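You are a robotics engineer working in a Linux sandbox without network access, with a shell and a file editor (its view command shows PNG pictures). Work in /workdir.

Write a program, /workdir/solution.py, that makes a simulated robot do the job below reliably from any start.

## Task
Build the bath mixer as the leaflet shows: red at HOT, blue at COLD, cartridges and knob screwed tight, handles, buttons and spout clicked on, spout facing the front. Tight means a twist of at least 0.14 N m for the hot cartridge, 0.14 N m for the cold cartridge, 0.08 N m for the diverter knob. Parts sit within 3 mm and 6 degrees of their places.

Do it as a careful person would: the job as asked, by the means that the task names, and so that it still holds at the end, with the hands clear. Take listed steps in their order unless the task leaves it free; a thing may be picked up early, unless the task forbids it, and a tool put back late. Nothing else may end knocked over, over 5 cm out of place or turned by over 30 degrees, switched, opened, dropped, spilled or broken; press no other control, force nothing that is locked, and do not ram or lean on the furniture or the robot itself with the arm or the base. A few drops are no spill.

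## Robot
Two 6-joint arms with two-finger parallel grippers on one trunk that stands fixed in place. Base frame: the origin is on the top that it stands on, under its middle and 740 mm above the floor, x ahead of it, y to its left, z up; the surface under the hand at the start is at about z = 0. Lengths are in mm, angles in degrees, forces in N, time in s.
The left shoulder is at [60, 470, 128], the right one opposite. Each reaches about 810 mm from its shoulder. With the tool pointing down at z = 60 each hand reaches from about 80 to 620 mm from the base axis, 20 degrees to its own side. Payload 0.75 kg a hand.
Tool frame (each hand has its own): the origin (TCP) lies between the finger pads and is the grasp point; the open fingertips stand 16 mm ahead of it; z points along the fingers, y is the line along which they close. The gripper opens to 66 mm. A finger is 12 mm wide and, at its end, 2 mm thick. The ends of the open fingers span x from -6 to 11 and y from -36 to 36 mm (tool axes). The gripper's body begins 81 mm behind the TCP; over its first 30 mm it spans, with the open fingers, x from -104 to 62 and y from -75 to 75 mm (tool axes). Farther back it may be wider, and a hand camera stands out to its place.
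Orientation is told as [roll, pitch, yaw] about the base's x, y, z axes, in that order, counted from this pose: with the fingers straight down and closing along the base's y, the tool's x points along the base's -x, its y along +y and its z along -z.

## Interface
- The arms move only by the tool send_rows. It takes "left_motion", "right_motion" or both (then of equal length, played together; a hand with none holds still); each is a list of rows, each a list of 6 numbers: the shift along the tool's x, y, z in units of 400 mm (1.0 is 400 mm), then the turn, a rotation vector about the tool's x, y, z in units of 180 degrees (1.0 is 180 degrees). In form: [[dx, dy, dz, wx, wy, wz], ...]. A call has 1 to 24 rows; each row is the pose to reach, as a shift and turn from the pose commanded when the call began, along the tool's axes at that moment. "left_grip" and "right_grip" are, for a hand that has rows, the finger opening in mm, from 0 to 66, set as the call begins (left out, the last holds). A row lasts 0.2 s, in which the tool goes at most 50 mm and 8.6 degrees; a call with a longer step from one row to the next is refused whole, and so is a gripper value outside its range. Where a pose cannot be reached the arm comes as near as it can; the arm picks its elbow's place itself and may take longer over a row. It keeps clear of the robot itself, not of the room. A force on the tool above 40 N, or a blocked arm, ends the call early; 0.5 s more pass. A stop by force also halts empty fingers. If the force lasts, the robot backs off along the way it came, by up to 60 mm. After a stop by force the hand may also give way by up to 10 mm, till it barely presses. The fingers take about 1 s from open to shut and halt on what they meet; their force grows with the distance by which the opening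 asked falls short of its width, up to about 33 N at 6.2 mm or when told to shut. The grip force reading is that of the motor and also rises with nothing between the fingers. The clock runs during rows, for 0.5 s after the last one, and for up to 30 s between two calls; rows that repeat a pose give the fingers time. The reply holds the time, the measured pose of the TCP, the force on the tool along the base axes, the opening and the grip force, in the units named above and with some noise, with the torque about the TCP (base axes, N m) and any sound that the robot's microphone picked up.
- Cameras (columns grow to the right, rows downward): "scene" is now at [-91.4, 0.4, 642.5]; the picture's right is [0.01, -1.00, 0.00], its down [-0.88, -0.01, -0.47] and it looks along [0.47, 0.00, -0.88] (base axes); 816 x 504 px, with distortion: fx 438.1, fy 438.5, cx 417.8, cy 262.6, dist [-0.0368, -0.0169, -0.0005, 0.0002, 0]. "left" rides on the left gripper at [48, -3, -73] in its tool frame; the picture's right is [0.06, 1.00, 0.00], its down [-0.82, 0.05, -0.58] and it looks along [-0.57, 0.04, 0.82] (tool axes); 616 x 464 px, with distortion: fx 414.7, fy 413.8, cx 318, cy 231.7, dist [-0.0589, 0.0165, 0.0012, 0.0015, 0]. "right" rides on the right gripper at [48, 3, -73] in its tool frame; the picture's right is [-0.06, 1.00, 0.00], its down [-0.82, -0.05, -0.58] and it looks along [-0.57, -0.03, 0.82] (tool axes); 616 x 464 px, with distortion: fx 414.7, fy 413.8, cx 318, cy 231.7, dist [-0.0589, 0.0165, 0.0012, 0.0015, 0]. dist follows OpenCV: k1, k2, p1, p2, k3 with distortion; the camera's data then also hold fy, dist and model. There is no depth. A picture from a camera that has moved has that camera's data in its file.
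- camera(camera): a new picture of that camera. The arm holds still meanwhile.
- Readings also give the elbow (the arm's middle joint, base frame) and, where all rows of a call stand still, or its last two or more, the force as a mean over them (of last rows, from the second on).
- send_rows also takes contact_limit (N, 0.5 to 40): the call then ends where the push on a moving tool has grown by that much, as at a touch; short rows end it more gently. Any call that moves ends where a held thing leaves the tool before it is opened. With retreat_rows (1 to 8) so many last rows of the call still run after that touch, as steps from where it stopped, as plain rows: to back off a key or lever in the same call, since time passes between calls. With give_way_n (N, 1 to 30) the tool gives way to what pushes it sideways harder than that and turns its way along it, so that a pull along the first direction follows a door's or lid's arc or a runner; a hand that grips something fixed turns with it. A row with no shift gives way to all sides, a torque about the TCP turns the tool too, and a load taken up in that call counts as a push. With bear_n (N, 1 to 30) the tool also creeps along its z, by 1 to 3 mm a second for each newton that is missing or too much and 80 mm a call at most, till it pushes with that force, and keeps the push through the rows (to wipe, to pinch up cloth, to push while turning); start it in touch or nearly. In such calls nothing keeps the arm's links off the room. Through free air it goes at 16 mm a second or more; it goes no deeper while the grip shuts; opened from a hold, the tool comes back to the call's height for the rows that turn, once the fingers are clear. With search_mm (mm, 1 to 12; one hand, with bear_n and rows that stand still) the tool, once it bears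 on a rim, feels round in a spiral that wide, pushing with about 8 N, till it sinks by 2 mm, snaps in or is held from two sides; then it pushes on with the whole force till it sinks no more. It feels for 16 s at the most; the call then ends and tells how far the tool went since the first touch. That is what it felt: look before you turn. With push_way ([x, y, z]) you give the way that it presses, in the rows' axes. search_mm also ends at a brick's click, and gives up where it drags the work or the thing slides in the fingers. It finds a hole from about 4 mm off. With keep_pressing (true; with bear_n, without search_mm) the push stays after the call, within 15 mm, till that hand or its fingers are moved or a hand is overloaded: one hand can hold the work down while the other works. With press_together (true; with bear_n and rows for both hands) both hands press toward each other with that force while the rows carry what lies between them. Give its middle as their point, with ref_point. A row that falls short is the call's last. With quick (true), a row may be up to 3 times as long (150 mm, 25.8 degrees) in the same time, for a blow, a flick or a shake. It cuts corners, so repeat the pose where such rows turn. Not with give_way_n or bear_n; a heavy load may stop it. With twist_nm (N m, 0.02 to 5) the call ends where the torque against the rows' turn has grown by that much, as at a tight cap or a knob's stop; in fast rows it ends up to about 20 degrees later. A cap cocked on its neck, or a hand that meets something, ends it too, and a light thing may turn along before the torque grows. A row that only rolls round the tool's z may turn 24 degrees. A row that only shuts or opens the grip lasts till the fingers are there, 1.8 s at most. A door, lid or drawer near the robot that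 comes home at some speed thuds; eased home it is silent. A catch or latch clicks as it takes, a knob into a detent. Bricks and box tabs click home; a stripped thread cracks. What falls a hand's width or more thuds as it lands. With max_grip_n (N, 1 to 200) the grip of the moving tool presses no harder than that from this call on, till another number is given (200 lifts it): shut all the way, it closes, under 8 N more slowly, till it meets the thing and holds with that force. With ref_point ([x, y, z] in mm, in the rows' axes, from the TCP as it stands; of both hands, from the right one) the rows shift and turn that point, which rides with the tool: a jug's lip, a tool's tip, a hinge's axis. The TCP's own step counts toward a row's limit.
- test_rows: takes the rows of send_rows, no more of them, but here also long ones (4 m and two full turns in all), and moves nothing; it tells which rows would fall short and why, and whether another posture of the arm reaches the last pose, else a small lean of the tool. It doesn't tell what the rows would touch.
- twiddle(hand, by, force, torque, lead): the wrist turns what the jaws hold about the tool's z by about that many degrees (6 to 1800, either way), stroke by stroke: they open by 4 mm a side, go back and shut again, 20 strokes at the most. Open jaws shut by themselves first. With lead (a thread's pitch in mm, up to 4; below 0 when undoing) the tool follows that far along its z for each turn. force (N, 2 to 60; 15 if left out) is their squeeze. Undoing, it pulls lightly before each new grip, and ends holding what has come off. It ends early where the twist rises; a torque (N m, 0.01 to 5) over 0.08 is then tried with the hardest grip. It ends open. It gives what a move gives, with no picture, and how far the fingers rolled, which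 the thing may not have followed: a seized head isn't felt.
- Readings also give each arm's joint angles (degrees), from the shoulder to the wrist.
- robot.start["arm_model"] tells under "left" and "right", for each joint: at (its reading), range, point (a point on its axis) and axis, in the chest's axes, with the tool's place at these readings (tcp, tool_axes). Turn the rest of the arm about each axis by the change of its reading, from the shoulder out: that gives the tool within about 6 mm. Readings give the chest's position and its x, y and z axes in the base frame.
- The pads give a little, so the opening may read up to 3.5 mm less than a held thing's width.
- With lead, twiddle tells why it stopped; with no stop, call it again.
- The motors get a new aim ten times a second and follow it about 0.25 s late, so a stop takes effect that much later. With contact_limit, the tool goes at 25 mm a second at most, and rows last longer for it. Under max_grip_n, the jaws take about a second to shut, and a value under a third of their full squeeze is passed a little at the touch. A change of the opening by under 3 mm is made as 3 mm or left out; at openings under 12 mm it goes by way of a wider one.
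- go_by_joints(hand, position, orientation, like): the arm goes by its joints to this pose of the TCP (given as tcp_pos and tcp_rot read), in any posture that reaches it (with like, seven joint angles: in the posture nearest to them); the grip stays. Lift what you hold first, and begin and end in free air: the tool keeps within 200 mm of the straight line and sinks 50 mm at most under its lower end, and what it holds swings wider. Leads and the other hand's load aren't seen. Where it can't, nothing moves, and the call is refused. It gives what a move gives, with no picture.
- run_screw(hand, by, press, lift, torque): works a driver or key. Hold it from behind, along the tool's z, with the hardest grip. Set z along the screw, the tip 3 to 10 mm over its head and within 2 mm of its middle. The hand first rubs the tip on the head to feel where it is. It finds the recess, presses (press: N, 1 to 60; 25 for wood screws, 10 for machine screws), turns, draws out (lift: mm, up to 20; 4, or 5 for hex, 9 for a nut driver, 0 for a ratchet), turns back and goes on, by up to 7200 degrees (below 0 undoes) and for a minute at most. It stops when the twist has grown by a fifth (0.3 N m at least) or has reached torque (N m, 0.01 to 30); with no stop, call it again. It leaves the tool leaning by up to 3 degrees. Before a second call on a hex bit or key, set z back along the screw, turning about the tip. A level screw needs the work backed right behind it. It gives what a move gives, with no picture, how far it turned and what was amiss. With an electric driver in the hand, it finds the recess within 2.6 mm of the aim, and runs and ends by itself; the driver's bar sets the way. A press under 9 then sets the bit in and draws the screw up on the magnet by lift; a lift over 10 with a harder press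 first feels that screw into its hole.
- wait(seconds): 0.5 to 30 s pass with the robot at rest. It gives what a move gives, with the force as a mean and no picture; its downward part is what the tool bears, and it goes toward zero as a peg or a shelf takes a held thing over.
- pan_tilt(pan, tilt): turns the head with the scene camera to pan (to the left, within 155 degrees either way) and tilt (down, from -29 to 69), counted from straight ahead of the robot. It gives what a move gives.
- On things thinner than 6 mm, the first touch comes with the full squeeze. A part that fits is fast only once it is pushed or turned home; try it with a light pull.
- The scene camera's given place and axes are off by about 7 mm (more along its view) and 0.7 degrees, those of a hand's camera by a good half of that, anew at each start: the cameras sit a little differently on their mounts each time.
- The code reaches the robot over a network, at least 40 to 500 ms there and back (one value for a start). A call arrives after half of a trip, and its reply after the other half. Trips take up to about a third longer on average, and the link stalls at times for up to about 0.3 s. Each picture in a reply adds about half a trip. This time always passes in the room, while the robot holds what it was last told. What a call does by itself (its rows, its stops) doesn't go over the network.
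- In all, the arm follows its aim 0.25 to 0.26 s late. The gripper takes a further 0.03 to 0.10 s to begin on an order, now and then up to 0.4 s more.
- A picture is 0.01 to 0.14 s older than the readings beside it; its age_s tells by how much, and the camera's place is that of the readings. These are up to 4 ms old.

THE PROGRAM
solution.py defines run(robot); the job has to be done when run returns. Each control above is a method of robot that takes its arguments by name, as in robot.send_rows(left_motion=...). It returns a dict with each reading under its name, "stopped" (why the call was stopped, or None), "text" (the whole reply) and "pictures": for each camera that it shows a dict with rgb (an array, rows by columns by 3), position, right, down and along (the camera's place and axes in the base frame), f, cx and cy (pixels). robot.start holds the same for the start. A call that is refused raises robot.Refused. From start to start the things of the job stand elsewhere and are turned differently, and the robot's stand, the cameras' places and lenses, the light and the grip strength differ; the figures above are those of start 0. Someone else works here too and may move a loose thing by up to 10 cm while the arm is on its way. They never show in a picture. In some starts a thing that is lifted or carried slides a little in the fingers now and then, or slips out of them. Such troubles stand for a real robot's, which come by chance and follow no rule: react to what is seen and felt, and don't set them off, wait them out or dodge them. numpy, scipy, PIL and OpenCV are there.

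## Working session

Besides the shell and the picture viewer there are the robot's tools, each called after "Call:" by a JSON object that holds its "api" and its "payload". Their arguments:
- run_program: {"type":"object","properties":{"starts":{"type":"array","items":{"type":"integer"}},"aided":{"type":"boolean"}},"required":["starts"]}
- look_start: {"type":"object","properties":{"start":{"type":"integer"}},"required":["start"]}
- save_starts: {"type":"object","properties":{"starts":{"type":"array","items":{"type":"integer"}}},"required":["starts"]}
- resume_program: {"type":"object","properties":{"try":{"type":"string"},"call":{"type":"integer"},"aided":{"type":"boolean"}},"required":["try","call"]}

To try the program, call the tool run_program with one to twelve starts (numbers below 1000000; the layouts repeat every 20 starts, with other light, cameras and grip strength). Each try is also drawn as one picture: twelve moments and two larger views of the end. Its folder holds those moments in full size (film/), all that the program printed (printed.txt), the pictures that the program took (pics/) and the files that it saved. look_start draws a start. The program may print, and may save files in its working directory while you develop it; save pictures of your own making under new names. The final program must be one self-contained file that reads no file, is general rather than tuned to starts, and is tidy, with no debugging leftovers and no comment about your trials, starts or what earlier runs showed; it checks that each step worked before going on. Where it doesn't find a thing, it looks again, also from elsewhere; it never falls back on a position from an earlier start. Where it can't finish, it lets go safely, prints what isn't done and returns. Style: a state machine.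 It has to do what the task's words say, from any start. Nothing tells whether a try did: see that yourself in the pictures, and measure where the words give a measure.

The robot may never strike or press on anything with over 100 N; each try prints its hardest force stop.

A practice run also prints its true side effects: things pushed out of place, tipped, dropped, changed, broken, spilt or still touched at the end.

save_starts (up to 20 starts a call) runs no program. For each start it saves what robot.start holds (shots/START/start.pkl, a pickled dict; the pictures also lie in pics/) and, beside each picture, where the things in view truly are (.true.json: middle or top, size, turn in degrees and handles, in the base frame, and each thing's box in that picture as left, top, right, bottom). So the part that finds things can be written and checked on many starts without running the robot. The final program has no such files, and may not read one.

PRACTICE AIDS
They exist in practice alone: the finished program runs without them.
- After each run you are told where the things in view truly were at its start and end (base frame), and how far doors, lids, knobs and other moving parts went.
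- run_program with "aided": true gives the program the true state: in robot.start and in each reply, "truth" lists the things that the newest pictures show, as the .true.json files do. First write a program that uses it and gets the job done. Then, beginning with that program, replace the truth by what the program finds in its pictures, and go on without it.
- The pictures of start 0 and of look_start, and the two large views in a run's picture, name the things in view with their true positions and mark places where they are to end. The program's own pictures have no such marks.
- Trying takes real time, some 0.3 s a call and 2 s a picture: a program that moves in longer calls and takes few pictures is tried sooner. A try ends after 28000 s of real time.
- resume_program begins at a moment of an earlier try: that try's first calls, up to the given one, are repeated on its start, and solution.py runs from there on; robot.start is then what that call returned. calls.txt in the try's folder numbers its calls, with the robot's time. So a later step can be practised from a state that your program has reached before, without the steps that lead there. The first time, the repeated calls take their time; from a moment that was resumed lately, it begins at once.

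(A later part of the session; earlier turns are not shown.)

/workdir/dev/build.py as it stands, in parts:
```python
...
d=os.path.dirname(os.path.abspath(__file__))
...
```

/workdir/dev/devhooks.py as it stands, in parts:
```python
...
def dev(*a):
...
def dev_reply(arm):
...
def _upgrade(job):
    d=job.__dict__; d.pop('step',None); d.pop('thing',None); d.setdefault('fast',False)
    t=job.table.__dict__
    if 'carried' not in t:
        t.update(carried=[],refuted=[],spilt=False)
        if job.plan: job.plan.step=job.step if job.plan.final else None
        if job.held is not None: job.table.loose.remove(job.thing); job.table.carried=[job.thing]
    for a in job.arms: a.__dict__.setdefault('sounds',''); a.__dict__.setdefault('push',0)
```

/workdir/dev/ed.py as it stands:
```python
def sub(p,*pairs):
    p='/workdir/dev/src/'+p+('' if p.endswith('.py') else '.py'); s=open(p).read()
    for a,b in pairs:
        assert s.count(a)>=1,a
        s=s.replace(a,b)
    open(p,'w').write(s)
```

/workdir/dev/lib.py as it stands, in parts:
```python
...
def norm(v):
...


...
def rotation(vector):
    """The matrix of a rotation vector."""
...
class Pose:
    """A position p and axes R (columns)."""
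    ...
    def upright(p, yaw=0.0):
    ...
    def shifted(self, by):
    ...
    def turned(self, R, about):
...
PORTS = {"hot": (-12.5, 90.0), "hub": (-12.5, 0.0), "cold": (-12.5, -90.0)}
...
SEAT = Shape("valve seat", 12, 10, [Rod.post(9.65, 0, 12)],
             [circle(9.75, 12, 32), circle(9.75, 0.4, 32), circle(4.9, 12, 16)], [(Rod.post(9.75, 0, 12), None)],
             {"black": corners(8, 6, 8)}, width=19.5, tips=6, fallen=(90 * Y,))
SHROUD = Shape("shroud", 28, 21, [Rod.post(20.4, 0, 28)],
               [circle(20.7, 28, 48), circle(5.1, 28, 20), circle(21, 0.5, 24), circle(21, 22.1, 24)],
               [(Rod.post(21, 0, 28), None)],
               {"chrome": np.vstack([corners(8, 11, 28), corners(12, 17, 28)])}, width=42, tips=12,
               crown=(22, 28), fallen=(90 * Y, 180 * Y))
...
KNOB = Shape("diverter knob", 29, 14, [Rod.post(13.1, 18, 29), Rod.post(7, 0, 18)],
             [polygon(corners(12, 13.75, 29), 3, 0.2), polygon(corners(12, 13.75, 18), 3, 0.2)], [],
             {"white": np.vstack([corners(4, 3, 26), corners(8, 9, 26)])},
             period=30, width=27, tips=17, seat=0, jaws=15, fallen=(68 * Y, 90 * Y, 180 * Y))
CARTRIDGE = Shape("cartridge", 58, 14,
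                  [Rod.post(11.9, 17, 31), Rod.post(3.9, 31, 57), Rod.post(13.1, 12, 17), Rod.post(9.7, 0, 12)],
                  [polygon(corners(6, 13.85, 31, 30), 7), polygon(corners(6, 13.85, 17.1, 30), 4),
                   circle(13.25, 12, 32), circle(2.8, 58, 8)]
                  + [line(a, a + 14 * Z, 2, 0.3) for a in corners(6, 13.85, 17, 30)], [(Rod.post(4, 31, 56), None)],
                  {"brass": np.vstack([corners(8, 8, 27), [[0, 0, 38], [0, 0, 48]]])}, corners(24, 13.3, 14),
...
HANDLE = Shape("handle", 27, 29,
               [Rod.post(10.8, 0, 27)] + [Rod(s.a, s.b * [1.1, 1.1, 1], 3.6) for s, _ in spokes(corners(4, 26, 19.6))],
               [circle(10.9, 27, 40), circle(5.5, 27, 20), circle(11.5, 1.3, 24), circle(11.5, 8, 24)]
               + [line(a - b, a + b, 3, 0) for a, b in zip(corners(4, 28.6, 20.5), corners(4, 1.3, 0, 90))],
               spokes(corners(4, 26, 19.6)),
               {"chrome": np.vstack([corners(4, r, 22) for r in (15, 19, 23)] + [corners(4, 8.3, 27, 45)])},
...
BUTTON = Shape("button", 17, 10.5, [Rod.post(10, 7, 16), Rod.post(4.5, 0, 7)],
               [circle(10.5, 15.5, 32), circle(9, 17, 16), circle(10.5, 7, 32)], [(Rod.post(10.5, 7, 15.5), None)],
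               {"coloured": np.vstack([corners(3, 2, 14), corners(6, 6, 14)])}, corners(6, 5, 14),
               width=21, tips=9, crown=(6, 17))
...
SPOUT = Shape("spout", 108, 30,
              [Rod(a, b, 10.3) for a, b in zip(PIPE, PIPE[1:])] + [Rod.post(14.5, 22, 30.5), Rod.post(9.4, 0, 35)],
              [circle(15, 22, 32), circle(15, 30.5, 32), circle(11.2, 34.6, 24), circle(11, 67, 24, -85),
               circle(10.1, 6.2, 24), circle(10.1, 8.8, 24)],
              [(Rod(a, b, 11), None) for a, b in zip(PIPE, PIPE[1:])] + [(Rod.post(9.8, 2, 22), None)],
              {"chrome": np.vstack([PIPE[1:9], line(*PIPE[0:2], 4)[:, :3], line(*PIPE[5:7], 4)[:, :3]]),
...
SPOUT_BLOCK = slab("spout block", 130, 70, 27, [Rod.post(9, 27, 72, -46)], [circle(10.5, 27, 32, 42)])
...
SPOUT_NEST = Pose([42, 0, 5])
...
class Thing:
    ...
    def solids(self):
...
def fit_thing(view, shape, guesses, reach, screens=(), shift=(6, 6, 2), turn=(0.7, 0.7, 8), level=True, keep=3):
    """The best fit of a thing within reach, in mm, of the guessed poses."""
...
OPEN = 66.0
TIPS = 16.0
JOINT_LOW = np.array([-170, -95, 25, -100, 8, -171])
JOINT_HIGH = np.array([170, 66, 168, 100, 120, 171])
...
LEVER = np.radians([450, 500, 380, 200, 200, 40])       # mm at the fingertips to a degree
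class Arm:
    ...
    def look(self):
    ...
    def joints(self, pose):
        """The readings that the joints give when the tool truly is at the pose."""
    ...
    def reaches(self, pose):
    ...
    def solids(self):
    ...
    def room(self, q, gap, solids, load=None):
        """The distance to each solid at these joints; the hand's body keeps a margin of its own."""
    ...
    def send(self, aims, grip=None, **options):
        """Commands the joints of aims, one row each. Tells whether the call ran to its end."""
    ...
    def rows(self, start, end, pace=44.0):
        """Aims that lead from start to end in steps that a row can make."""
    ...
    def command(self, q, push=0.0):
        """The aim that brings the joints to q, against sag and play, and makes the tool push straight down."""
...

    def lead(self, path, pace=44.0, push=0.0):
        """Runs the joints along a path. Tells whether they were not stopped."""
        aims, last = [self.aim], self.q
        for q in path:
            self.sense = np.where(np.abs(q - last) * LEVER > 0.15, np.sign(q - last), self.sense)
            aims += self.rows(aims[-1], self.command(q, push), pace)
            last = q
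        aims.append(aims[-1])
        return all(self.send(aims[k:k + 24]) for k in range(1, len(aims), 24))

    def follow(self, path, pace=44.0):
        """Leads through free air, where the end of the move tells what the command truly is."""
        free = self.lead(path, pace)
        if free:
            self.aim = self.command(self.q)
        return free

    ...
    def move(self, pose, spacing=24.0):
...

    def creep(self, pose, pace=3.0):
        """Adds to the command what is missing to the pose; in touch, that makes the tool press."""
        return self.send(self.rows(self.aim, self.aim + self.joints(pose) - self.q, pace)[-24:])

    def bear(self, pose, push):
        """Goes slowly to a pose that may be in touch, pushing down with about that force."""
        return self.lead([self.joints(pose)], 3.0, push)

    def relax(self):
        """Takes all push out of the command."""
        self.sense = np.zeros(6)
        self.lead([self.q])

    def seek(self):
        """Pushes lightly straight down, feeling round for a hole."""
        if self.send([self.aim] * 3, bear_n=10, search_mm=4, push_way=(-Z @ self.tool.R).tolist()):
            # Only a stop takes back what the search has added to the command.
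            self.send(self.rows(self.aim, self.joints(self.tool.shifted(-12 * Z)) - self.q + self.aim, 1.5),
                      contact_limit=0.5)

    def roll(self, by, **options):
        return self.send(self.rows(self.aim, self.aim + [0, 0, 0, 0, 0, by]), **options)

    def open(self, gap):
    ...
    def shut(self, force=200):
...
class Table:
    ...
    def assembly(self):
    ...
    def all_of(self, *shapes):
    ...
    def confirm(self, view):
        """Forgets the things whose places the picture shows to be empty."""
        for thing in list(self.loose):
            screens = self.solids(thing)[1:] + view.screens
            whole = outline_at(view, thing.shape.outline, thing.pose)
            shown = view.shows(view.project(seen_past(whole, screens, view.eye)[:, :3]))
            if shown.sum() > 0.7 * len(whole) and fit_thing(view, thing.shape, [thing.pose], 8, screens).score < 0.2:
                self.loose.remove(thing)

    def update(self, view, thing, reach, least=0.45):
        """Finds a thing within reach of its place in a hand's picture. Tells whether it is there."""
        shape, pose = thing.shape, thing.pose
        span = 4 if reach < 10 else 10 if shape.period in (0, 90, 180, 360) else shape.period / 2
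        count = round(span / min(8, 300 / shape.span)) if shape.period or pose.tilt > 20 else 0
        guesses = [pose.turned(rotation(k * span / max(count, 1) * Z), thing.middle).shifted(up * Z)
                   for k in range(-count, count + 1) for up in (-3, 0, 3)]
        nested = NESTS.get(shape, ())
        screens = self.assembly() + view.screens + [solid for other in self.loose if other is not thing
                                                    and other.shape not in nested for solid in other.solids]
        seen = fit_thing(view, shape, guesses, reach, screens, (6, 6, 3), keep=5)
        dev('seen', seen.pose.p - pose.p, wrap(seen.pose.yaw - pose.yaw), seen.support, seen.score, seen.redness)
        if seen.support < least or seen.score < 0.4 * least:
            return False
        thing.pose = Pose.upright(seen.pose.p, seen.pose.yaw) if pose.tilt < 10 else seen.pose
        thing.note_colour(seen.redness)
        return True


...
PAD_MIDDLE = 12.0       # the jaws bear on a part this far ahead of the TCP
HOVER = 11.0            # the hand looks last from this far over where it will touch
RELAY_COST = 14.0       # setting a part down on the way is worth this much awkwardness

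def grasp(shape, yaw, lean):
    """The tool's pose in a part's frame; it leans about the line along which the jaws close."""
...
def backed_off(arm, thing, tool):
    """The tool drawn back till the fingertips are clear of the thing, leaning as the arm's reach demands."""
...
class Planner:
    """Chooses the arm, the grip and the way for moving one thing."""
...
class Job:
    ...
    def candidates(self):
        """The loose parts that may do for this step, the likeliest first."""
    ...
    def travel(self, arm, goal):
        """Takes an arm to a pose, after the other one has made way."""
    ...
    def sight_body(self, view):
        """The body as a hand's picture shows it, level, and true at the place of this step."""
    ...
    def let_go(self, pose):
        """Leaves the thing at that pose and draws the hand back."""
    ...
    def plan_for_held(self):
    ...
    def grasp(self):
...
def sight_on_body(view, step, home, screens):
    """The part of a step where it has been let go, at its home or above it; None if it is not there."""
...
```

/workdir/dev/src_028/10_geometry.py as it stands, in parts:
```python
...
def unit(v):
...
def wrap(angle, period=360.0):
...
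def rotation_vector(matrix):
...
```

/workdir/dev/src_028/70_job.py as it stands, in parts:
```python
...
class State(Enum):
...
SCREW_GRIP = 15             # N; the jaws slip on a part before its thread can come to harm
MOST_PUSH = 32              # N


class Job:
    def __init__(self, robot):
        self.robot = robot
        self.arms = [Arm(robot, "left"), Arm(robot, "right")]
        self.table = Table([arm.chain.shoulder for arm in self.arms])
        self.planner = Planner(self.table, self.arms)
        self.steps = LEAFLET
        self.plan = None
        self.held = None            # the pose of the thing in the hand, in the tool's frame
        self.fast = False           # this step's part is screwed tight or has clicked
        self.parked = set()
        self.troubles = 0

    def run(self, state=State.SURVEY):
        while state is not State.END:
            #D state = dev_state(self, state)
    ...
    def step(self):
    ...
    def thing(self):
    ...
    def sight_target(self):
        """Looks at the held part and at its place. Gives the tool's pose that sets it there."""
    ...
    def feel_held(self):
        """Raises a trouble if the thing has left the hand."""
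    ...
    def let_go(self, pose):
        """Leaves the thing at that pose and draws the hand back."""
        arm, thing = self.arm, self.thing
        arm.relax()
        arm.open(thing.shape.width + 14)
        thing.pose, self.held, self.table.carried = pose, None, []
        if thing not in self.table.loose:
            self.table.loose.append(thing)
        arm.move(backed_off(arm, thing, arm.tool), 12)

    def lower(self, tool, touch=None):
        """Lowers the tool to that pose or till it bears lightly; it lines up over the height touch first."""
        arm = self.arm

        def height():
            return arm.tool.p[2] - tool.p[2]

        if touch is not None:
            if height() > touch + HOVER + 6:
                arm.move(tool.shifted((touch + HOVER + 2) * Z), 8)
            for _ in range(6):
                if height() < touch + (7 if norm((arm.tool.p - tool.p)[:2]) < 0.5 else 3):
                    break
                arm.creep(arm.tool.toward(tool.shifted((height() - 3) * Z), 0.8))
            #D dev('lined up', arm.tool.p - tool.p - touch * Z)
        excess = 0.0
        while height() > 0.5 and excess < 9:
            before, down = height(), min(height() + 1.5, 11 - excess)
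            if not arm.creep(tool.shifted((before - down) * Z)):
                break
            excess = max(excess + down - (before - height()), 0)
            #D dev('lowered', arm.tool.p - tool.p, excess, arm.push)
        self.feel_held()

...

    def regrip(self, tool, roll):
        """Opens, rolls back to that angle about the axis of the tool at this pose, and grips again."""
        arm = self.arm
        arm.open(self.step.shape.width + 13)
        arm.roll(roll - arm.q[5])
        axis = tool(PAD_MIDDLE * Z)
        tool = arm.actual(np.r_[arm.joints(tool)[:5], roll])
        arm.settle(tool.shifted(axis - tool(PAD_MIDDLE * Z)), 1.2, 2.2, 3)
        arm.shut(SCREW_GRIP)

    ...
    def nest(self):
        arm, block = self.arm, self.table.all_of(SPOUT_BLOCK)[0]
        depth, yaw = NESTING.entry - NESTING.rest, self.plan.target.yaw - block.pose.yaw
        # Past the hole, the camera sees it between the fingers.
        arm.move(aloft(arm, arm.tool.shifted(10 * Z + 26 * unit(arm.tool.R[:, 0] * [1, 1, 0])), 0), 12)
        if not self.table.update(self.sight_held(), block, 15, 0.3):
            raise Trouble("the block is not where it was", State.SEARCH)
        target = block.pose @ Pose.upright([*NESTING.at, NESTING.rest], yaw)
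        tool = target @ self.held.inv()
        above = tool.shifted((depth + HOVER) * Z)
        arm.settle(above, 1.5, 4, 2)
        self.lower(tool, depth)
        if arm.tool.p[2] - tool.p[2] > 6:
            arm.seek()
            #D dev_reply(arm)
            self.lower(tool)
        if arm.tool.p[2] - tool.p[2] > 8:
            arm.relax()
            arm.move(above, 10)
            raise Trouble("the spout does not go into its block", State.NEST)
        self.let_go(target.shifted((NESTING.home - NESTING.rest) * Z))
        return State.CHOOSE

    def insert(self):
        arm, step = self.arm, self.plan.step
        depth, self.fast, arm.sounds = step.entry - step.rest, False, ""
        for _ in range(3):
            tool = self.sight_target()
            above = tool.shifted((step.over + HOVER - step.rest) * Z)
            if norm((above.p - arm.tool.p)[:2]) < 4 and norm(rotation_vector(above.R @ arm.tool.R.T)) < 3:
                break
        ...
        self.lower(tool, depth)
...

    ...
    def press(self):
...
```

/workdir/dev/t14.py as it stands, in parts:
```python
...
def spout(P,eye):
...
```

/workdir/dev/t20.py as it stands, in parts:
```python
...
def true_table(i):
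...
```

```bash
cd /workdir/dev; cat > p1.py <<'E'
from ed import sub
sub('40_arm',
('''    def lead(self, path, pace=44.0, push=0.0):
        """Runs the joints along a path. Tells whether they were not stopped."""
        aims, last = [self.aim], self.q
        for q in path:
            self.sense = np.where(np.abs(q - last) * LEVER > 0.15, np.sign(q - last), self.sense)
            aims += self.rows(aims[-1], self.command(q, push), pace)
            last = q
        aims.append(aims[-1])
''','''    def lead(self, path, pace=44.0, push=0.0):
        """Runs the joints along a path, which begins about where they are. Tells whether they were not stopped."""
        aims = [self.aim]
        for last, q in zip(path, path[1:]):
            self.sense = np.where(np.abs(q - last) * LEVER > 0.15, np.sign(q - last), self.sense)
            aims += self.rows(aims[-1], self.command(q, push), pace)
        aims.append(aims[-1])
'''),
('free = self.lead(path, pace)','free = self.lead([self.q, *path], pace)'),
('''    def creep(self, pose, pace=3.0):
        """Adds to the command what is missing to the pose; in touch, that makes the tool press."""
        return self.send(self.rows(self.aim, self.aim + self.joints(pose) - self.q, pace)[-24:])

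    def bear(self, pose, push):
        """Goes slowly to a pose that may be in touch, pushing down with about that force."""
        return self.lead([self.joints(pose)], 3.0, push)

    def relax(self):
        """Takes all push out of the command."""
        self.sense = np.zeros(6)
        self.lead([self.q])
''','''    def height(self, pose):
        return self.tool.p[2] - pose.p[2]

    def line_up(self, pose, touch):
        """Comes down in small steps till it is right over the pose, a little higher than touch."""
        if self.height(pose) > touch + HOVER + 6:
            self.move(pose.shifted((touch + HOVER + 2) * Z), 8)
        for _ in range(7):
            if norm((self.tool(TIPS * Z) - pose(TIPS * Z))[:2]) < 0.6 and self.height(pose) < touch + 8:
                break
            self.move(pose.shifted(max(self.height(pose) - 3, touch + 4) * Z), 3)
        #D dev('lined up', self.tool.p - pose.p - touch * Z)

    def bear(self, pose, down, push):
        """Goes slowly down the plumb line of a pose, with about that push where it is in touch."""
        level = pose.shifted(self.height(pose) * Z)
        return self.lead([self.joints(level), self.joints(level.shifted(-down * Z))], 3.0, push)

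    def lower(self, pose, touch=0.0, most=9.0):
        """Goes down to a pose, most gently about the height touch, or till it has to push more than most."""
        push = 0.0
        while (height := self.height(pose)) > 0.5 and push <= most:
            down = min(height + 1, 7 if height < touch - 4 else 4)
            if not self.bear(pose, down, push):
                break
            #D dev('lowered', self.tool.p - pose.p, push, self.push)
            if height - self.height(pose) < down / 3:
                push += 4.5

    def relax(self):
        """Takes the push out of the command, short of lifting."""
        self.sense = np.array([0, 0.6, 0.6, 0, 0, 0])
        self.lead([self.q, self.q])
'''),
('''    def seek(self):
        """Pushes lightly straight down, feeling round for a hole."""''','''    def seek(self, pose):
        """Pushes lightly, feeling round for a hole, and goes down in it to the height of the pose."""'''),
('''                      contact_limit=0.5)
''','''                      contact_limit=0.5)
        #D dev_reply(self)
        self.lower(pose.shifted((self.tool.p - pose.p) * [1, 1, 0]), np.inf)
'''),
('TIPS = 16.0\n','TIPS = 16.0             # the fingertips are this far ahead of the TCP\nHOVER = 11.0            # the hand looks last from this far over where it will touch\n'))
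sub('60_planning',('HOVER = 11.0            # the hand looks last from this far over where it will touch\n',''))
sub('50_table',
('''    def update(self, view, thing, reach, least=0.45):
        """Finds a thing within reach of its place in a hand's picture. Tells whether it is there."""
        shape, pose = thing.shape, thing.pose
        span = 4 if reach < 10 else 10 if shape.period in (0, 90, 180, 360) else shape.period / 2
        count = round(span / min(8, 300 / shape.span)) if shape.period or pose.tilt > 20 else 0
        guesses = [pose.turned(rotation(k * span / max(count, 1) * Z), thing.middle).shifted(up * Z)
                   for k in range(-count, count + 1) for up in (-3, 0, 3)]
''','''    def nest_of(self, spout):
        """The block that the spout stands in, if any; that tells at which end the block has its hole."""
        for block in self.all_of(SPOUT_BLOCK):
            for pose in (block.pose, block.pose @ Pose.upright([0, 0, 0], 180)):
                if norm(pose(SPOUT_NEST.p) - spout.pose.p) < 25 and spout.pose.tilt < 10:
                    block.pose = pose
                    return block
        return None

    def update(self, view, thing, reach, least=0.45):
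        """Finds a thing within reach of its place in a hand's picture. Tells whether it is there."""
        shape, pose = thing.shape, thing.pose
        span = 4 if reach < 10 else 10 if shape.period in (0, 90, 180, 360) else shape.period / 2
        count = round(span / min(8, 300 / shape.span)) if shape.period or pose.tilt > 20 else 0
        turns = [rotation(k * span / max(count, 1) * Z) for k in range(-count, count + 1)]
        block = self.nest_of(thing) if shape is SPOUT else None
        if block and self.update(view, block, reach + 6, 0.3):
            # The block shows better where the spout stands than the spout itself, which may lean in it.
            foot = Pose.upright(block.pose(SPOUT_NEST.p), pose.yaw)
            guesses, reach, slack = [foot.turned(turn, foot.p) for turn in turns], 2, ((0.7, 0.7, 0.5), (2, 2, 6))
        else:
            guesses = [pose.turned(turn, thing.middle).shifted(up * Z) for turn in turns for up in (-3, 0, 3)]
            slack = ((6, 6, 3),)
'''),
('seen = fit_thing(view, shape, guesses, reach, screens, (6, 6, 3), keep=5)','seen = fit_thing(view, shape, guesses, reach, screens, *slack, keep=5)'),
('thing.pose = Pose.upright(seen.pose.p, seen.pose.yaw) if pose.tilt < 10 else seen.pose','thing.pose = Pose.upright(seen.pose.p, seen.pose.yaw) if pose.tilt < 10 and not block else seen.pose'))
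s=open('src/70_job.py').read()
a=s.index('    def lower(self, tool, touch=None):'); b=s.index('    def regrip(')
s=s[:a]+'''    def lower(self, tool, touch, most=9.0):
        """Lines the tool up over a pose and lowers it there; at the height touch the part may meet something."""
        self.arm.line_up(tool, touch)
        self.arm.lower(tool, touch, most)
        self.feel_held()

    def press_down(self):
        """Pushes ever harder, till the part clicks or the push is as hard as it may be."""
        arm, axis = self.arm, self.arm.tool
        for push in range(8, 50, 4):
            if self.clicked() or arm.push > (MOST_PUSH if self.step.clicks else 12) or not arm.bear(axis, 1.5, push):
                break
            #D dev('press', push, arm.tool.p - (self.plan.target @ self.plan.grip).p, arm.reply[arm.side + '_wrist_force'], arm.gap, arm.sounds)
        self.fast = self.clicked()

    def clicked(self):
        return self.step.clicks and self.arm.sounds.rfind("snap") > self.arm.sounds.rfind("pop")

'''+s[b:]
open('src/70_job.py','w').write(s)
sub('70_job',
('''        if arm.tool.p[2] - tool.p[2] > 6:
            arm.seek()
            #D dev_reply(arm)
            self.lower(tool)
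        if arm.tool.p[2] - tool.p[2] > 8:
''','''        if arm.height(tool) > 8:
            arm.seek(tool)
        if arm.height(tool) > 8:
'''),
('''        depth, self.fast, arm.sounds = step.entry - step.rest, False, ""
''','''        depth, self.fast, arm.sounds = step.entry - step.rest, False, ""
        # Feeling round would tip the long spout in the jaws, so it is set down lightly at one place after another.
        probing = step.shape is SPOUT
'''),
('''        self.lower(tool, depth)
        for last in (False, True):
            tool = self.sight_target()
            short = arm.tool.p[2] - tool.p[2]
            #D dev('inserted', arm.tool.p - tool.p, arm.sounds)
            if short < 2.6 or self.clicked() or last and short < depth - 8:
                break
            if last:
''','''        if probing:
            tool = tool.shifted(self.plan.target.R @ PROBES[self.misses % len(PROBES)])
        self.lower(tool, depth, 4.5 if probing else 9)
        for last in (probing, True):
            tool = self.sight_target()
            short = arm.height(tool)
            #D dev('inserted', arm.tool.p - tool.p, arm.sounds)
            if short < 2.6 or self.clicked() or last and short < depth - 8:
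                break
            if last:
                self.misses += 1
'''),
('''            arm.seek()
            #D dev_reply(arm)
            self.lower(tool)
        return State.SCREW''','''            arm.seek(tool)
        return State.SCREW'''),
('''        arm.relax()
        arm.shut(SCREW_GRIP)
        while''','''        arm.bear(arm.tool, 1, 2)
        arm.shut(SCREW_GRIP)
        while'''),
('''        self.troubles = 0

    def run''','''        self.troubles = 0
        self.misses = 0             # how often this step's part has not gone in

    def run'''),
('''        self.troubles = 0
        print(f"{step.name}: mounted")''','''        self.troubles = self.misses = 0
        print(f"{step.name}: mounted")'''),
('''MOST_PUSH = 32              # N
''','''MOST_PUSH = 32              # N
PROBES = np.array([[0, 0, 0], [2.5, 0, 0], [-2.5, 0, 0], [0, 2.2, 0], [0, -2.2, 0], [4.5, 0, 0], [-4.5, 0, 0]])
'''))
sub('../devhooks',("    for a in job.arms: a.__dict__","    if 'misses' not in d:\n        d['misses']=0; job.reanchor=True\n    for a in job.arms: a.__dict__"))
E
PYTHONPATH=. python3 p1.py; python3 build.py; grep -n "tool.p\[2\]" src/70_job.py; grep -n "droop" src/* devhooks.py
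```

```text
102:            arm.move(aloft(arm, arm.tool, min(arm.tool.p[2] + 40, 260)))
```

```bash
cd /workdir/dev; python3 - <<'E'
import glob,re,collections
d=collections.defaultdict(list)
for f in glob.glob('../runs/028_*/dev.txt'):
    st=None
    for l in open(f):
        w=l.split()
        if w[1]=='--': st=(w[2],w[-3])
        if w[1]=='body': d[st].append((int(w[-1]),float(w[-2])))
for k,v in sorted(d.items()):
    c=sorted(x[0] for x in v); s=sorted(x[1] for x in v); print(k,len(v),c[:5],c[len(c)//2],s[:3],s[len(s)//2])
E
grep -h "check" ../runs/028_*/dev.txt | awk '{print $6,$7,$8,$9}' | sort -k2 -n | head -12
```

```text
('CHECK', 'button') 11 [249, 278, 289, 304, 309] 311 [0.49, 0.49, 0.52] 0.57
('CHECK', 'cartridge') 15 [129, 137, 140, 146, 147] 165 [0.71, 0.76, 0.76] 0.81
('CHECK', 'collar') 6 [154, 163, 170, 202, 213] 202 [0.61, 0.62, 0.63] 0.65
('CHECK', 'handle') 12 [99, 176, 190, 217, 229] 241 [0.54, 0.55, 0.56] 0.59
('CHECK', 'knob') 7 [57, 68, 77, 83, 90] 83 [0.44, 0.61, 0.64] 0.68
('CHECK', 'seat') 16 [159, 173, 194, 194, 195] 216 [0.76, 0.8, 0.81] 0.84
('CHECK', 'shroud') 14 [132, 136, 178, 187, 191] 211 [0.73, 0.73, 0.74] 0.81
('CHECK', 'spout') 5 [600, 655, 661, 699, 712] 661 [0.61, 0.64, 0.65] 0.65
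('INSERT', 'button') 25 [228, 228, 236, 240, 249] 280 [0.47, 0.5, 0.52] 0.57
('INSERT', 'cartridge') 32 [100, 109, 112, 118, 122] 152 [0.77, 0.78, 0.78] 0.83
('INSERT', 'collar') 13 [115, 118, 124, 129, 130] 133 [0.7, 0.73, 0.75] 0.78
('INSERT', 'handle') 29 [146, 151, 162, 167, 172] 208 [0.46, 0.51, 0.56] 0.6
('INSERT', 'knob') 20 [76, 85, 113, 114, 115] 126 [0.71, 0.74, 0.75] 0.83
('INSERT', 'seat') 52 [96, 98, 98, 99, 104] 165 [0.75, 0.76, 0.77] 0.84
('INSERT', 'shroud') 31 [106, 116, 116, 118, 123] 172 [0.68, 0.68, 0.69] 0.78
('INSERT', 'spout') 11 [271, 301, 301, 323, 333] 334 [0.58, 0.58, 0.59] 0.62
-0.01 0.00 0.00 0.00
-0.02 0.00 0.00 0.00
-0.03 0.00 0.00 0.00
-0.05 0.00 0.00 0.00
-0.05 0.00 0.00 0.00
-0.06 0.00 0.00 0.00
-0.06 0.00 0.00 0.00
-0.08 0.00 0.00 0.00
-0.09 0.00 0.00 0.00
-0.11 0.00 0.00 0.00
0.04 0.00 0.00 0.00
0.04 0.00 0.00 0.00
```

```bash
cd /workdir/dev; cat > p2.py <<'E'
from ed import sub
sub('../devhooks',("d['misses']=0; job.reanchor=True","d['misses']=0; d['placed']=False"))
sub('70_job',
('''    CHECK = auto()          # let go and see that the part is home
''','''    RELEASE = auto()
    CHECK = auto()          # see that the part is home
'''),
('''        self.parked = set()
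''','''        self.placed = False         # it has been let go on the body and is not checked yet
        self.parked = set()
'''),
('State.CHECK if over_place else State.SEARCH','State.RELEASE if over_place else State.SEARCH'),
('State.PRESS if step.clicks else State.CHECK','State.PRESS if step.clicks else State.RELEASE'),
('''        self.plan.target = Pose.upright(self.plan.target.p, (arm.tool @ self.held).yaw)
        return State.CHECK
''','''        target = self.plan.target
        turn = wrap((arm.tool @ self.held).yaw - target.yaw, shape.period)
        self.plan.target = target.turned(rotation(turn * Z), target.p)
        return State.RELEASE
'''),
('''        self.press_down()
        return State.CHECK
''','''        self.press_down()
        return State.RELEASE
'''),
('''        self.let_go(self.plan.target)
        view = arm.look()
        view.screens = thing.solids
        body = self.sight_body(view)
        home = Pose.upright(body([*step.at, step.home]), thing.pose.yaw)
        seen = sight_on_body(view, step, home, self.table.assembly())
''','''        body, home, seen = self.inspect()
        self.placed = False
        if step.clicks:
            self.fast = self.fast and self.clicked()
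        if seen is None and self.fast:
            seen = Thing(shape, home)
'''),
('''    def check(self):
''','''    def release(self):
        self.let_go(self.plan.target)
        self.placed = True
        return State.CHECK

    def check(self):
'''),
('''    # ---- handling
''','''    def inspect(self):
        """Looks at the part on the body, if need be from three sides. Gives the body, the part's home and the part."""
        arm, step, thing = self.arm, self.step, self.thing
        for turn in (0, 65, -65):
            over = backed_off(arm, thing, (thing.pose @ self.plan.grip).turned(rotation(turn * Z), thing.pose.p))
            if norm(over.p - arm.tool.p) > 20 or norm(rotation_vector(over.R @ arm.tool.R.T)) > 15:
                if turn and not arm.reaches(over):
                    continue
                self.travel(arm, over)
            view = arm.look()
            view.screens = thing.solids
            body = self.sight_body(view)
            home = Pose.upright(body([*step.at, step.home]), thing.pose.yaw)
            seen = sight_on_body(view, step, home, self.table.assembly())
            if seen:
                break
        return body, home, seen

    # ---- handling
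'''),
('''        if self.held is not None:
            self.plan_for_held()
            return State.CARRY
''','''        if self.placed:
            return State.CHECK
        if self.held is not None:
            self.plan_for_held()
            return State.CARRY
'''),
('''            enough = self.held is not None or self.candidates()
''','''            enough = self.held is not None or self.placed or self.candidates()
'''),
('''        return State.CHOOSE if self.held is not None or self.candidates() else State.SCOUT
''','''        return State.CHOOSE if self.held is not None or self.placed or self.candidates() else State.SCOUT
'''),
('''            self.table.loose.remove(thing)
            self.table.spilt = True
''','''            self.table.drop(thing)
            self.table.spilt = True
'''),
('''        self.table.loose.remove(thing)
        self.table.mounted[step]''','''        self.table.drop(thing)
        self.table.mounted[step]'''))
sub('50_table',('''    def missing(self, shape):''','''    def drop(self, thing):
        self.loose = [other for other in self.loose if other is not thing]

    def missing(self, shape):'''))
sub('60_planning',('''            if step.twist:
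                put += max(arm.joints(target @ grip)[5] + 20, 0) / 30
''','''            # The camera, which looks along the tool's -x, is best turned to the middle of the body.
            put += 2 + 2 * (target @ grip).R[:, 0] @ unit((self.table.body([*PORTS["hub"], step.rest]) - target.p))
            if step.twist:
                put += max(arm.joints(target @ grip)[5] + 20, 0) / 40
'''))
E
PYTHONPATH=. python3 p2.py; sed -n 7,14p src/10_geometry.py; python3 build.py; python3 -c "import lib"
```

```text
def norm(v):
    return float(np.linalg.norm(v))


def unit(v):
    return np.asarray(v, float) / (norm(v) + 1e-12)
```

```bash
cd /workdir/dev; sed -i 's/self.table.loose.remove(thing)/self.table.drop(thing)/' src/70_job.py; sed -i 's/self.loose.remove(thing)/self.drop(thing)/' src/50_table.py; python3 build.py dev; python3 - <<'E'
import ast,sys
import lib
print('ok')
E
python3 -m pyflakes lib.py 2>/dev/null | head; cat t20.py | head -30
```

```text
ok
from t17 import *
import lib
def true_table(i):
    st=pickle.load(open(f'/workdir/shots/{i}/start.pkl','rb')); arms=[Arm(Fake(st),h) for h in('left','right')]
    v=scene(i); T0=table_of(v); T=Table([a.chain.shoulder for a in arms]); T.leaflet=T0.leaflet
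    T.body=Pose([round((T0.body.p[0]-20)/50)*50+20,round(T0.body.p[1]/50)*50,0])
    for t in alltrue(i):
        sh=kind(t)
        if sh is None: continue
        p=Pose.upright([*t['centre'][:2],t['foot_top_z'][0]],t['yaw'])
        if sh in (SPOUT,SPOUT_BLOCK): p=Pose.upright(p.p,t['yaw']+90)
        if sh is SPOUT:
            p=p@Pose([42,0,0])
            if t['tilt']>20: p=[x for x in T0.loose if x.shape is SPOUT][0].pose
        if sh is CARTRIDGE: p=p@Pose.upright([0,0,0],30)
        T.loose.append(Thing(sh,p,colour=1 if 'hot' in t['name'] else -1 if 'cold' in t['name'] else 0))
    for sh in NESTS:
        if T.missing(sh): T.loose+=[x for x in T0.loose if x.shape is sh]
    return arms,T
if __name__=='__main__':
  for i in map(int,sys.argv[1:]):
    arms,T=true_table(i); P=Planner(T,arms); out=[]; t0=time.time()
    for step in LEAFLET:
        C=[t for t in T.loose if t.shape is step.shape and t.colour in(0,step.colour)]
        if not C: out.append('??'); continue
        th=max(C,key=lambda t:t.pose.p[1]*np.sign(step.at[1])); o=step.name.split()[-1][:3]+':'
        for k in range(4):
            pl=P.mounting(step,th)
            if pl is None: o+='NONE'; break
            ln=angle_between(pl.grip.R[:,2],-Z); o+=f"{pl.arm.side[0].upper()}{pl.cost:.0f}"+(f"^{ln:.0f}" if ln>1 else '')
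```

```bash
cd /workdir/dev; (timeout 500 python3 t20.py 0 1 2 3 4 5 6 7 8 9 > /tmp/a.txt 2>&1 &  timeout 500 python3 t20.py 10 11 12 13 14 15 16 17 18 19 > /tmp/b.txt 2>&1; wait); cat /tmp/a.txt /tmp/b.txt | cut -c1-200
```

```text
0 [ 320. -100.] sea:L11 sea:R22^12 car:L2 car:L1>R1 shr:L2^2 shr:R1 kno:R3 han:L8 han:L10>R6 but:L12^2 but:L9>R2 col:R5 spo:R6 34s
1 [370. -50.] sea:L11 sea:L2>R11 car:L2 car:L1>R1 shr:L1 shr:R3^4 kno:R9^2 han:L6 han:L10>R6 but:L10 but:L9>R2 col:R4 spo:R3^45>nest0R6 32s
2 [370. -50.] sea:L11 sea:L1>R11 car:L1 car:L1>R1 shr:L1 shr:L1>R1 kno:R2 han:L6 han:L10>R6 but:L10 but:L9>R2 col:R5 spo:R6 35s
3 [320.   0.] sea:L11 sea:R11 car:L2 car:L2>R1 shr:L1 shr:L1>R1 kno:R4 han:L6 han:L10>R6 but:L10 but:L9>R2 col:R4 spo:R9 33s
4 [370. -50.] sea:L11 sea:L9^15>R11 car:L2 car:L1>R1 shr:L1 shr:R1 kno:R2 han:L6 han:L10>R6 but:L10 but:L9>R2 col:R4 spo:R9 31s
5 [320.  50.] sea:L11 sea:L14 car:L2 car:L7 shr:L1 shr:R1 kno:R1>L4 han:L6 han:L10>R6 but:L10 but:L9>R2 col:R9^6 spo:R11^45>nest-129R21^12 28s
6 [ 320. -100.] sea:L11 sea:L1>R11 car:L1 car:L1>R1 shr:L7^2 shr:R1 kno:R2 han:L7 han:L10>R6 but:L12^2 but:L10>R2 col:R4 spo:R9 34s
7 [ 370. -100.] sea:L20^8 sea:L4^15>R11 car:L5 car:L1>R1 shr:L6^8 shr:R1 kno:R2 han:L10>R10 han:R6 but:L18^8 but:L9>R2 col:R4 spo:R11^45>nest-32R6 32s
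8 [370.   0.] sea:L11 sea:R11 car:L2 car:L2>R1 shr:L1 shr:L1>R1 kno:R20^6 han:L6 han:L10>R6 but:L10 but:L9>R2 col:R5 spo:R11 31s
9 [370. -50.] sea:L11 sea:L1>R11 car:L1 car:L1>R1 shr:L10^12 shr:R1 kno:R2 han:L6 han:L10>R6 but:L10 but:L9>R2 col:R13^10>R4 spo:R6 35s
10 [370.   0.] sea:L11 sea:L1>R11 car:L2 car:L1>R1 shr:L1 shr:L3^15>R1 kno:R20^6 han:L6 han:L10>R6 but:L10 but:L9>R2 col:R5 spo:R10 40s
11 [ 370. -150.] sea:L23^14 sea:R11 car:L2>R4 car:L2>R1 shr:L15^16 shr:R8^10 kno:R12^2 han:L10>R7 han:L10>R6 but:L9>R3 but:L9>R2 col:R4 spo:R9 35s
12 [370. -50.] sea:L11 sea:L2>R11 car:L2 car:L1>R1 shr:L1 shr:L1>R1 kno:R2 han:L6 han:L10>R6 but:L10 but:L9>R2 col:R4 spo:R6 34s
13 [320. -50.] sea:L11 sea:L2>R11 car:L2 car:L2>R1 shr:L0 shr:R1 kno:R3 han:L6 han:R8 but:L10 but:L8>R2 col:R4 spo:R6 33s
14 [370. -50.] sea:L11 sea:R11 car:L2 car:L2>R1 shr:L1 shr:R1 kno:R6 han:L6 han:L10>R6 but:L10 but:L9>R2 col:R4 spo:R6 32s
15 [370. -50.] sea:L11 sea:L1>R11 car:L2 car:L1>R1 shr:L1 shr:L1>R1 kno:R2 han:L6 han:R9 but:L10 but:L9>R2 col:R4 spo:R6 31s
16 [ 370. -100.] sea:L13^2 sea:L4^15>R11 car:L6 car:L2>R1 shr:L6^8 shr:R1 kno:R2 han:L10>R10 han:R5 but:L18^8 but:L9>R2 col:R4 spo:R9 30s
17 [370. -50.] sea:L11 sea:L5^5>R11 car:L13 car:L13>R1 shr:L1 shr:R1 kno:R3 han:L6 han:L10>R6 but:NONE but:L9>R2 col:R4 spo:R6 34s
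18 [370.   0.] sea:L11 sea:L1>R11 car:L1 car:L1>R1 shr:L1 shr:L1>R1 kno:R20^6 han:L6 han:L10>R6 but:L10 but:L9>R2 col:L5 spo:R10 36s
19 [370. -50.] sea:L11 sea:L6^10>R11 car:L2 car:L1>R1 shr:L1 shr:L1>R1 kno:R2 han:L6 han:L10>R6 but:L10 but:L9>R2 col:R4 spo:R6 34s
```

```bash
cd /workdir/dev; cat > t21.py <<'E'
from t20 import *
arms,T=true_table(17); P=Planner(T,arms)
for t in T.loose: print(t.shape.name,t.pose.p.round(),round(t.pose.yaw),t.colour)
print([s.pose.p.round() for s in T.leaflet])
T.loose=[t for t in T.loose if t.shape not in (CARTRIDGE,SEAT,SHROUD,HANDLE,KNOB)]
th=[t for t in T.loose if t.shape is BUTTON and t.colour==1][0]
a=arms[0]; S=T.solids(th)+th.solids
for lean in (0,15,-15):
  for yaw in range(0,360,30):
    tool=th.pose@grasp(BUTTON,yaw,lean); q=a.joints(tool); r=a.room(q,41,S); k=r.argmin()
    print(lean,yaw,q.round(),round(r.min(),1),k,len(S))
E
python3 t21.py
```

```text
valve seat [533. 321.   0.] -142 0
shroud [168.   0.   0.] -147 0
valve seat [251. 327.   0.] -123 0
shroud [231.  83.   0.] -112 0
collar [ 160. -325.    0.] -32 0
cartridge [347. 311.   6.] -64 1
handle [170. 256.   0.] -87 1
button [340. 206.  11.] -94 1
cartridge [343. 256.   6.] -64 -1
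handle [250. 205.   0.] -91 -1
button [337. 161.  11.] -94 -1
spout [ 536. -344.    5.] -2 0
diverter knob [ 328. -253.    0.] -92 0
cartridge block [342. 236.   0.] -94 0
spout block [330. 255.  -1.] 86 0
[array([571.,  48., 132.]), array([644.,  45.,  80.])]
0 0 [-44.  15. 108.   0.  56.  50.] -5.3 54 58
0 30 [-43.  16. 108.   0.  57.  21.] -5.2 54 58
0 60 [-43.  16. 108.   0.  57.  -9.] -5.3 54 58
0 90 [-43.  15. 108.   0.  57. -39.] -5.4 54 58
0 120 [-43.  15. 108.   0.  56. -69.] -5.4 54 58
0 150 [-43.  15. 109.   0.  56. -99.] -5.4 54 58
0 180 [ -43.   15.  109.    0.   56. -129.] -5.3 54 58
0 210 [ -43.   15.  109.    0.   56. -159.] -5.2 54 58
0 240 [-43.  15. 110.   0.  56. 171.] -5.3 54 58
0 270 [-44.  15. 109.   0.  56. 140.] -5.4 54 58
0 300 [-44.  15. 109.   0.  56. 110.] -5.4 54 58
0 330 [-44.  15. 109.   0.  56.  80.] -5.4 54 58
15 0 [-49.  22.  99.  11.  70.  40.] -6.5 54 58
15 30 [-46.  25.  95.   5.  75.  16.] -5.3 54 58
15 60 [-42.  25.  94.  -2.  76.  -7.] -6.5 54 58
15 90 [-38.  23.  97.  -9.  72. -31.] -6.6 54 58
15 120 [-36.  20. 103. -15.  65. -55.] -6.7 54 58
15 150 [-35.  15. 110. -18.  56. -80.] -6.6 54 58
15 180 [ -36.   11.  117.  -18.   45. -110.] -6.6 54 58
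15 210 [ -40.    8.  122.  -10.   37. -148.] -6.5 54 58
15 240 [-45.   7. 122.   5.  36. 166.] -6.6 54 58
15 270 [-49.   9. 119.  16.  42. 123.] -6.6 54 58
15 300 [-52.  13. 113.  19.  52.  91.] -6.6 54 58
15 330 [-52.  18. 106.  16.  62.  64.] -6.6 54 58
-15 0 [-37.  11. 116. -18.  46.  69.] -6.6 54 58
-15 30 [-40.   8. 120. -10.  38.  31.] -6.5 54 58
-15 60 [-45.   8. 121.   5.  37. -14.] -6.6 54 58
-15 90 [-49.  10. 118.  16.  42. -55.] -6.7 54 58
-15 120 [-51.  13. 113.  19.  52. -88.] -6.7 54 58
-15 150 [ -51.   18.  106.   16.   62. -115.] -6.6 54 58
-15 180 [ -49.   21.  100.   11.   70. -140.] -6.5 54 58
-15 210 [ -46.   23.   97.    5.   74. -164.] -5.1 54 58
-15 240 [-42.  24.  96.  -2.  75. 173.] -6.5 54 58
-15 270 [-39.  22.  99.  -9.  72. 149.] -6.7 54 58
-15 300 [-36.  19. 104. -15.  65. 125.] -6.7 54 58
-15 330 [-36.  15. 110. -18.  56.  99.] -6.7 54 58
```

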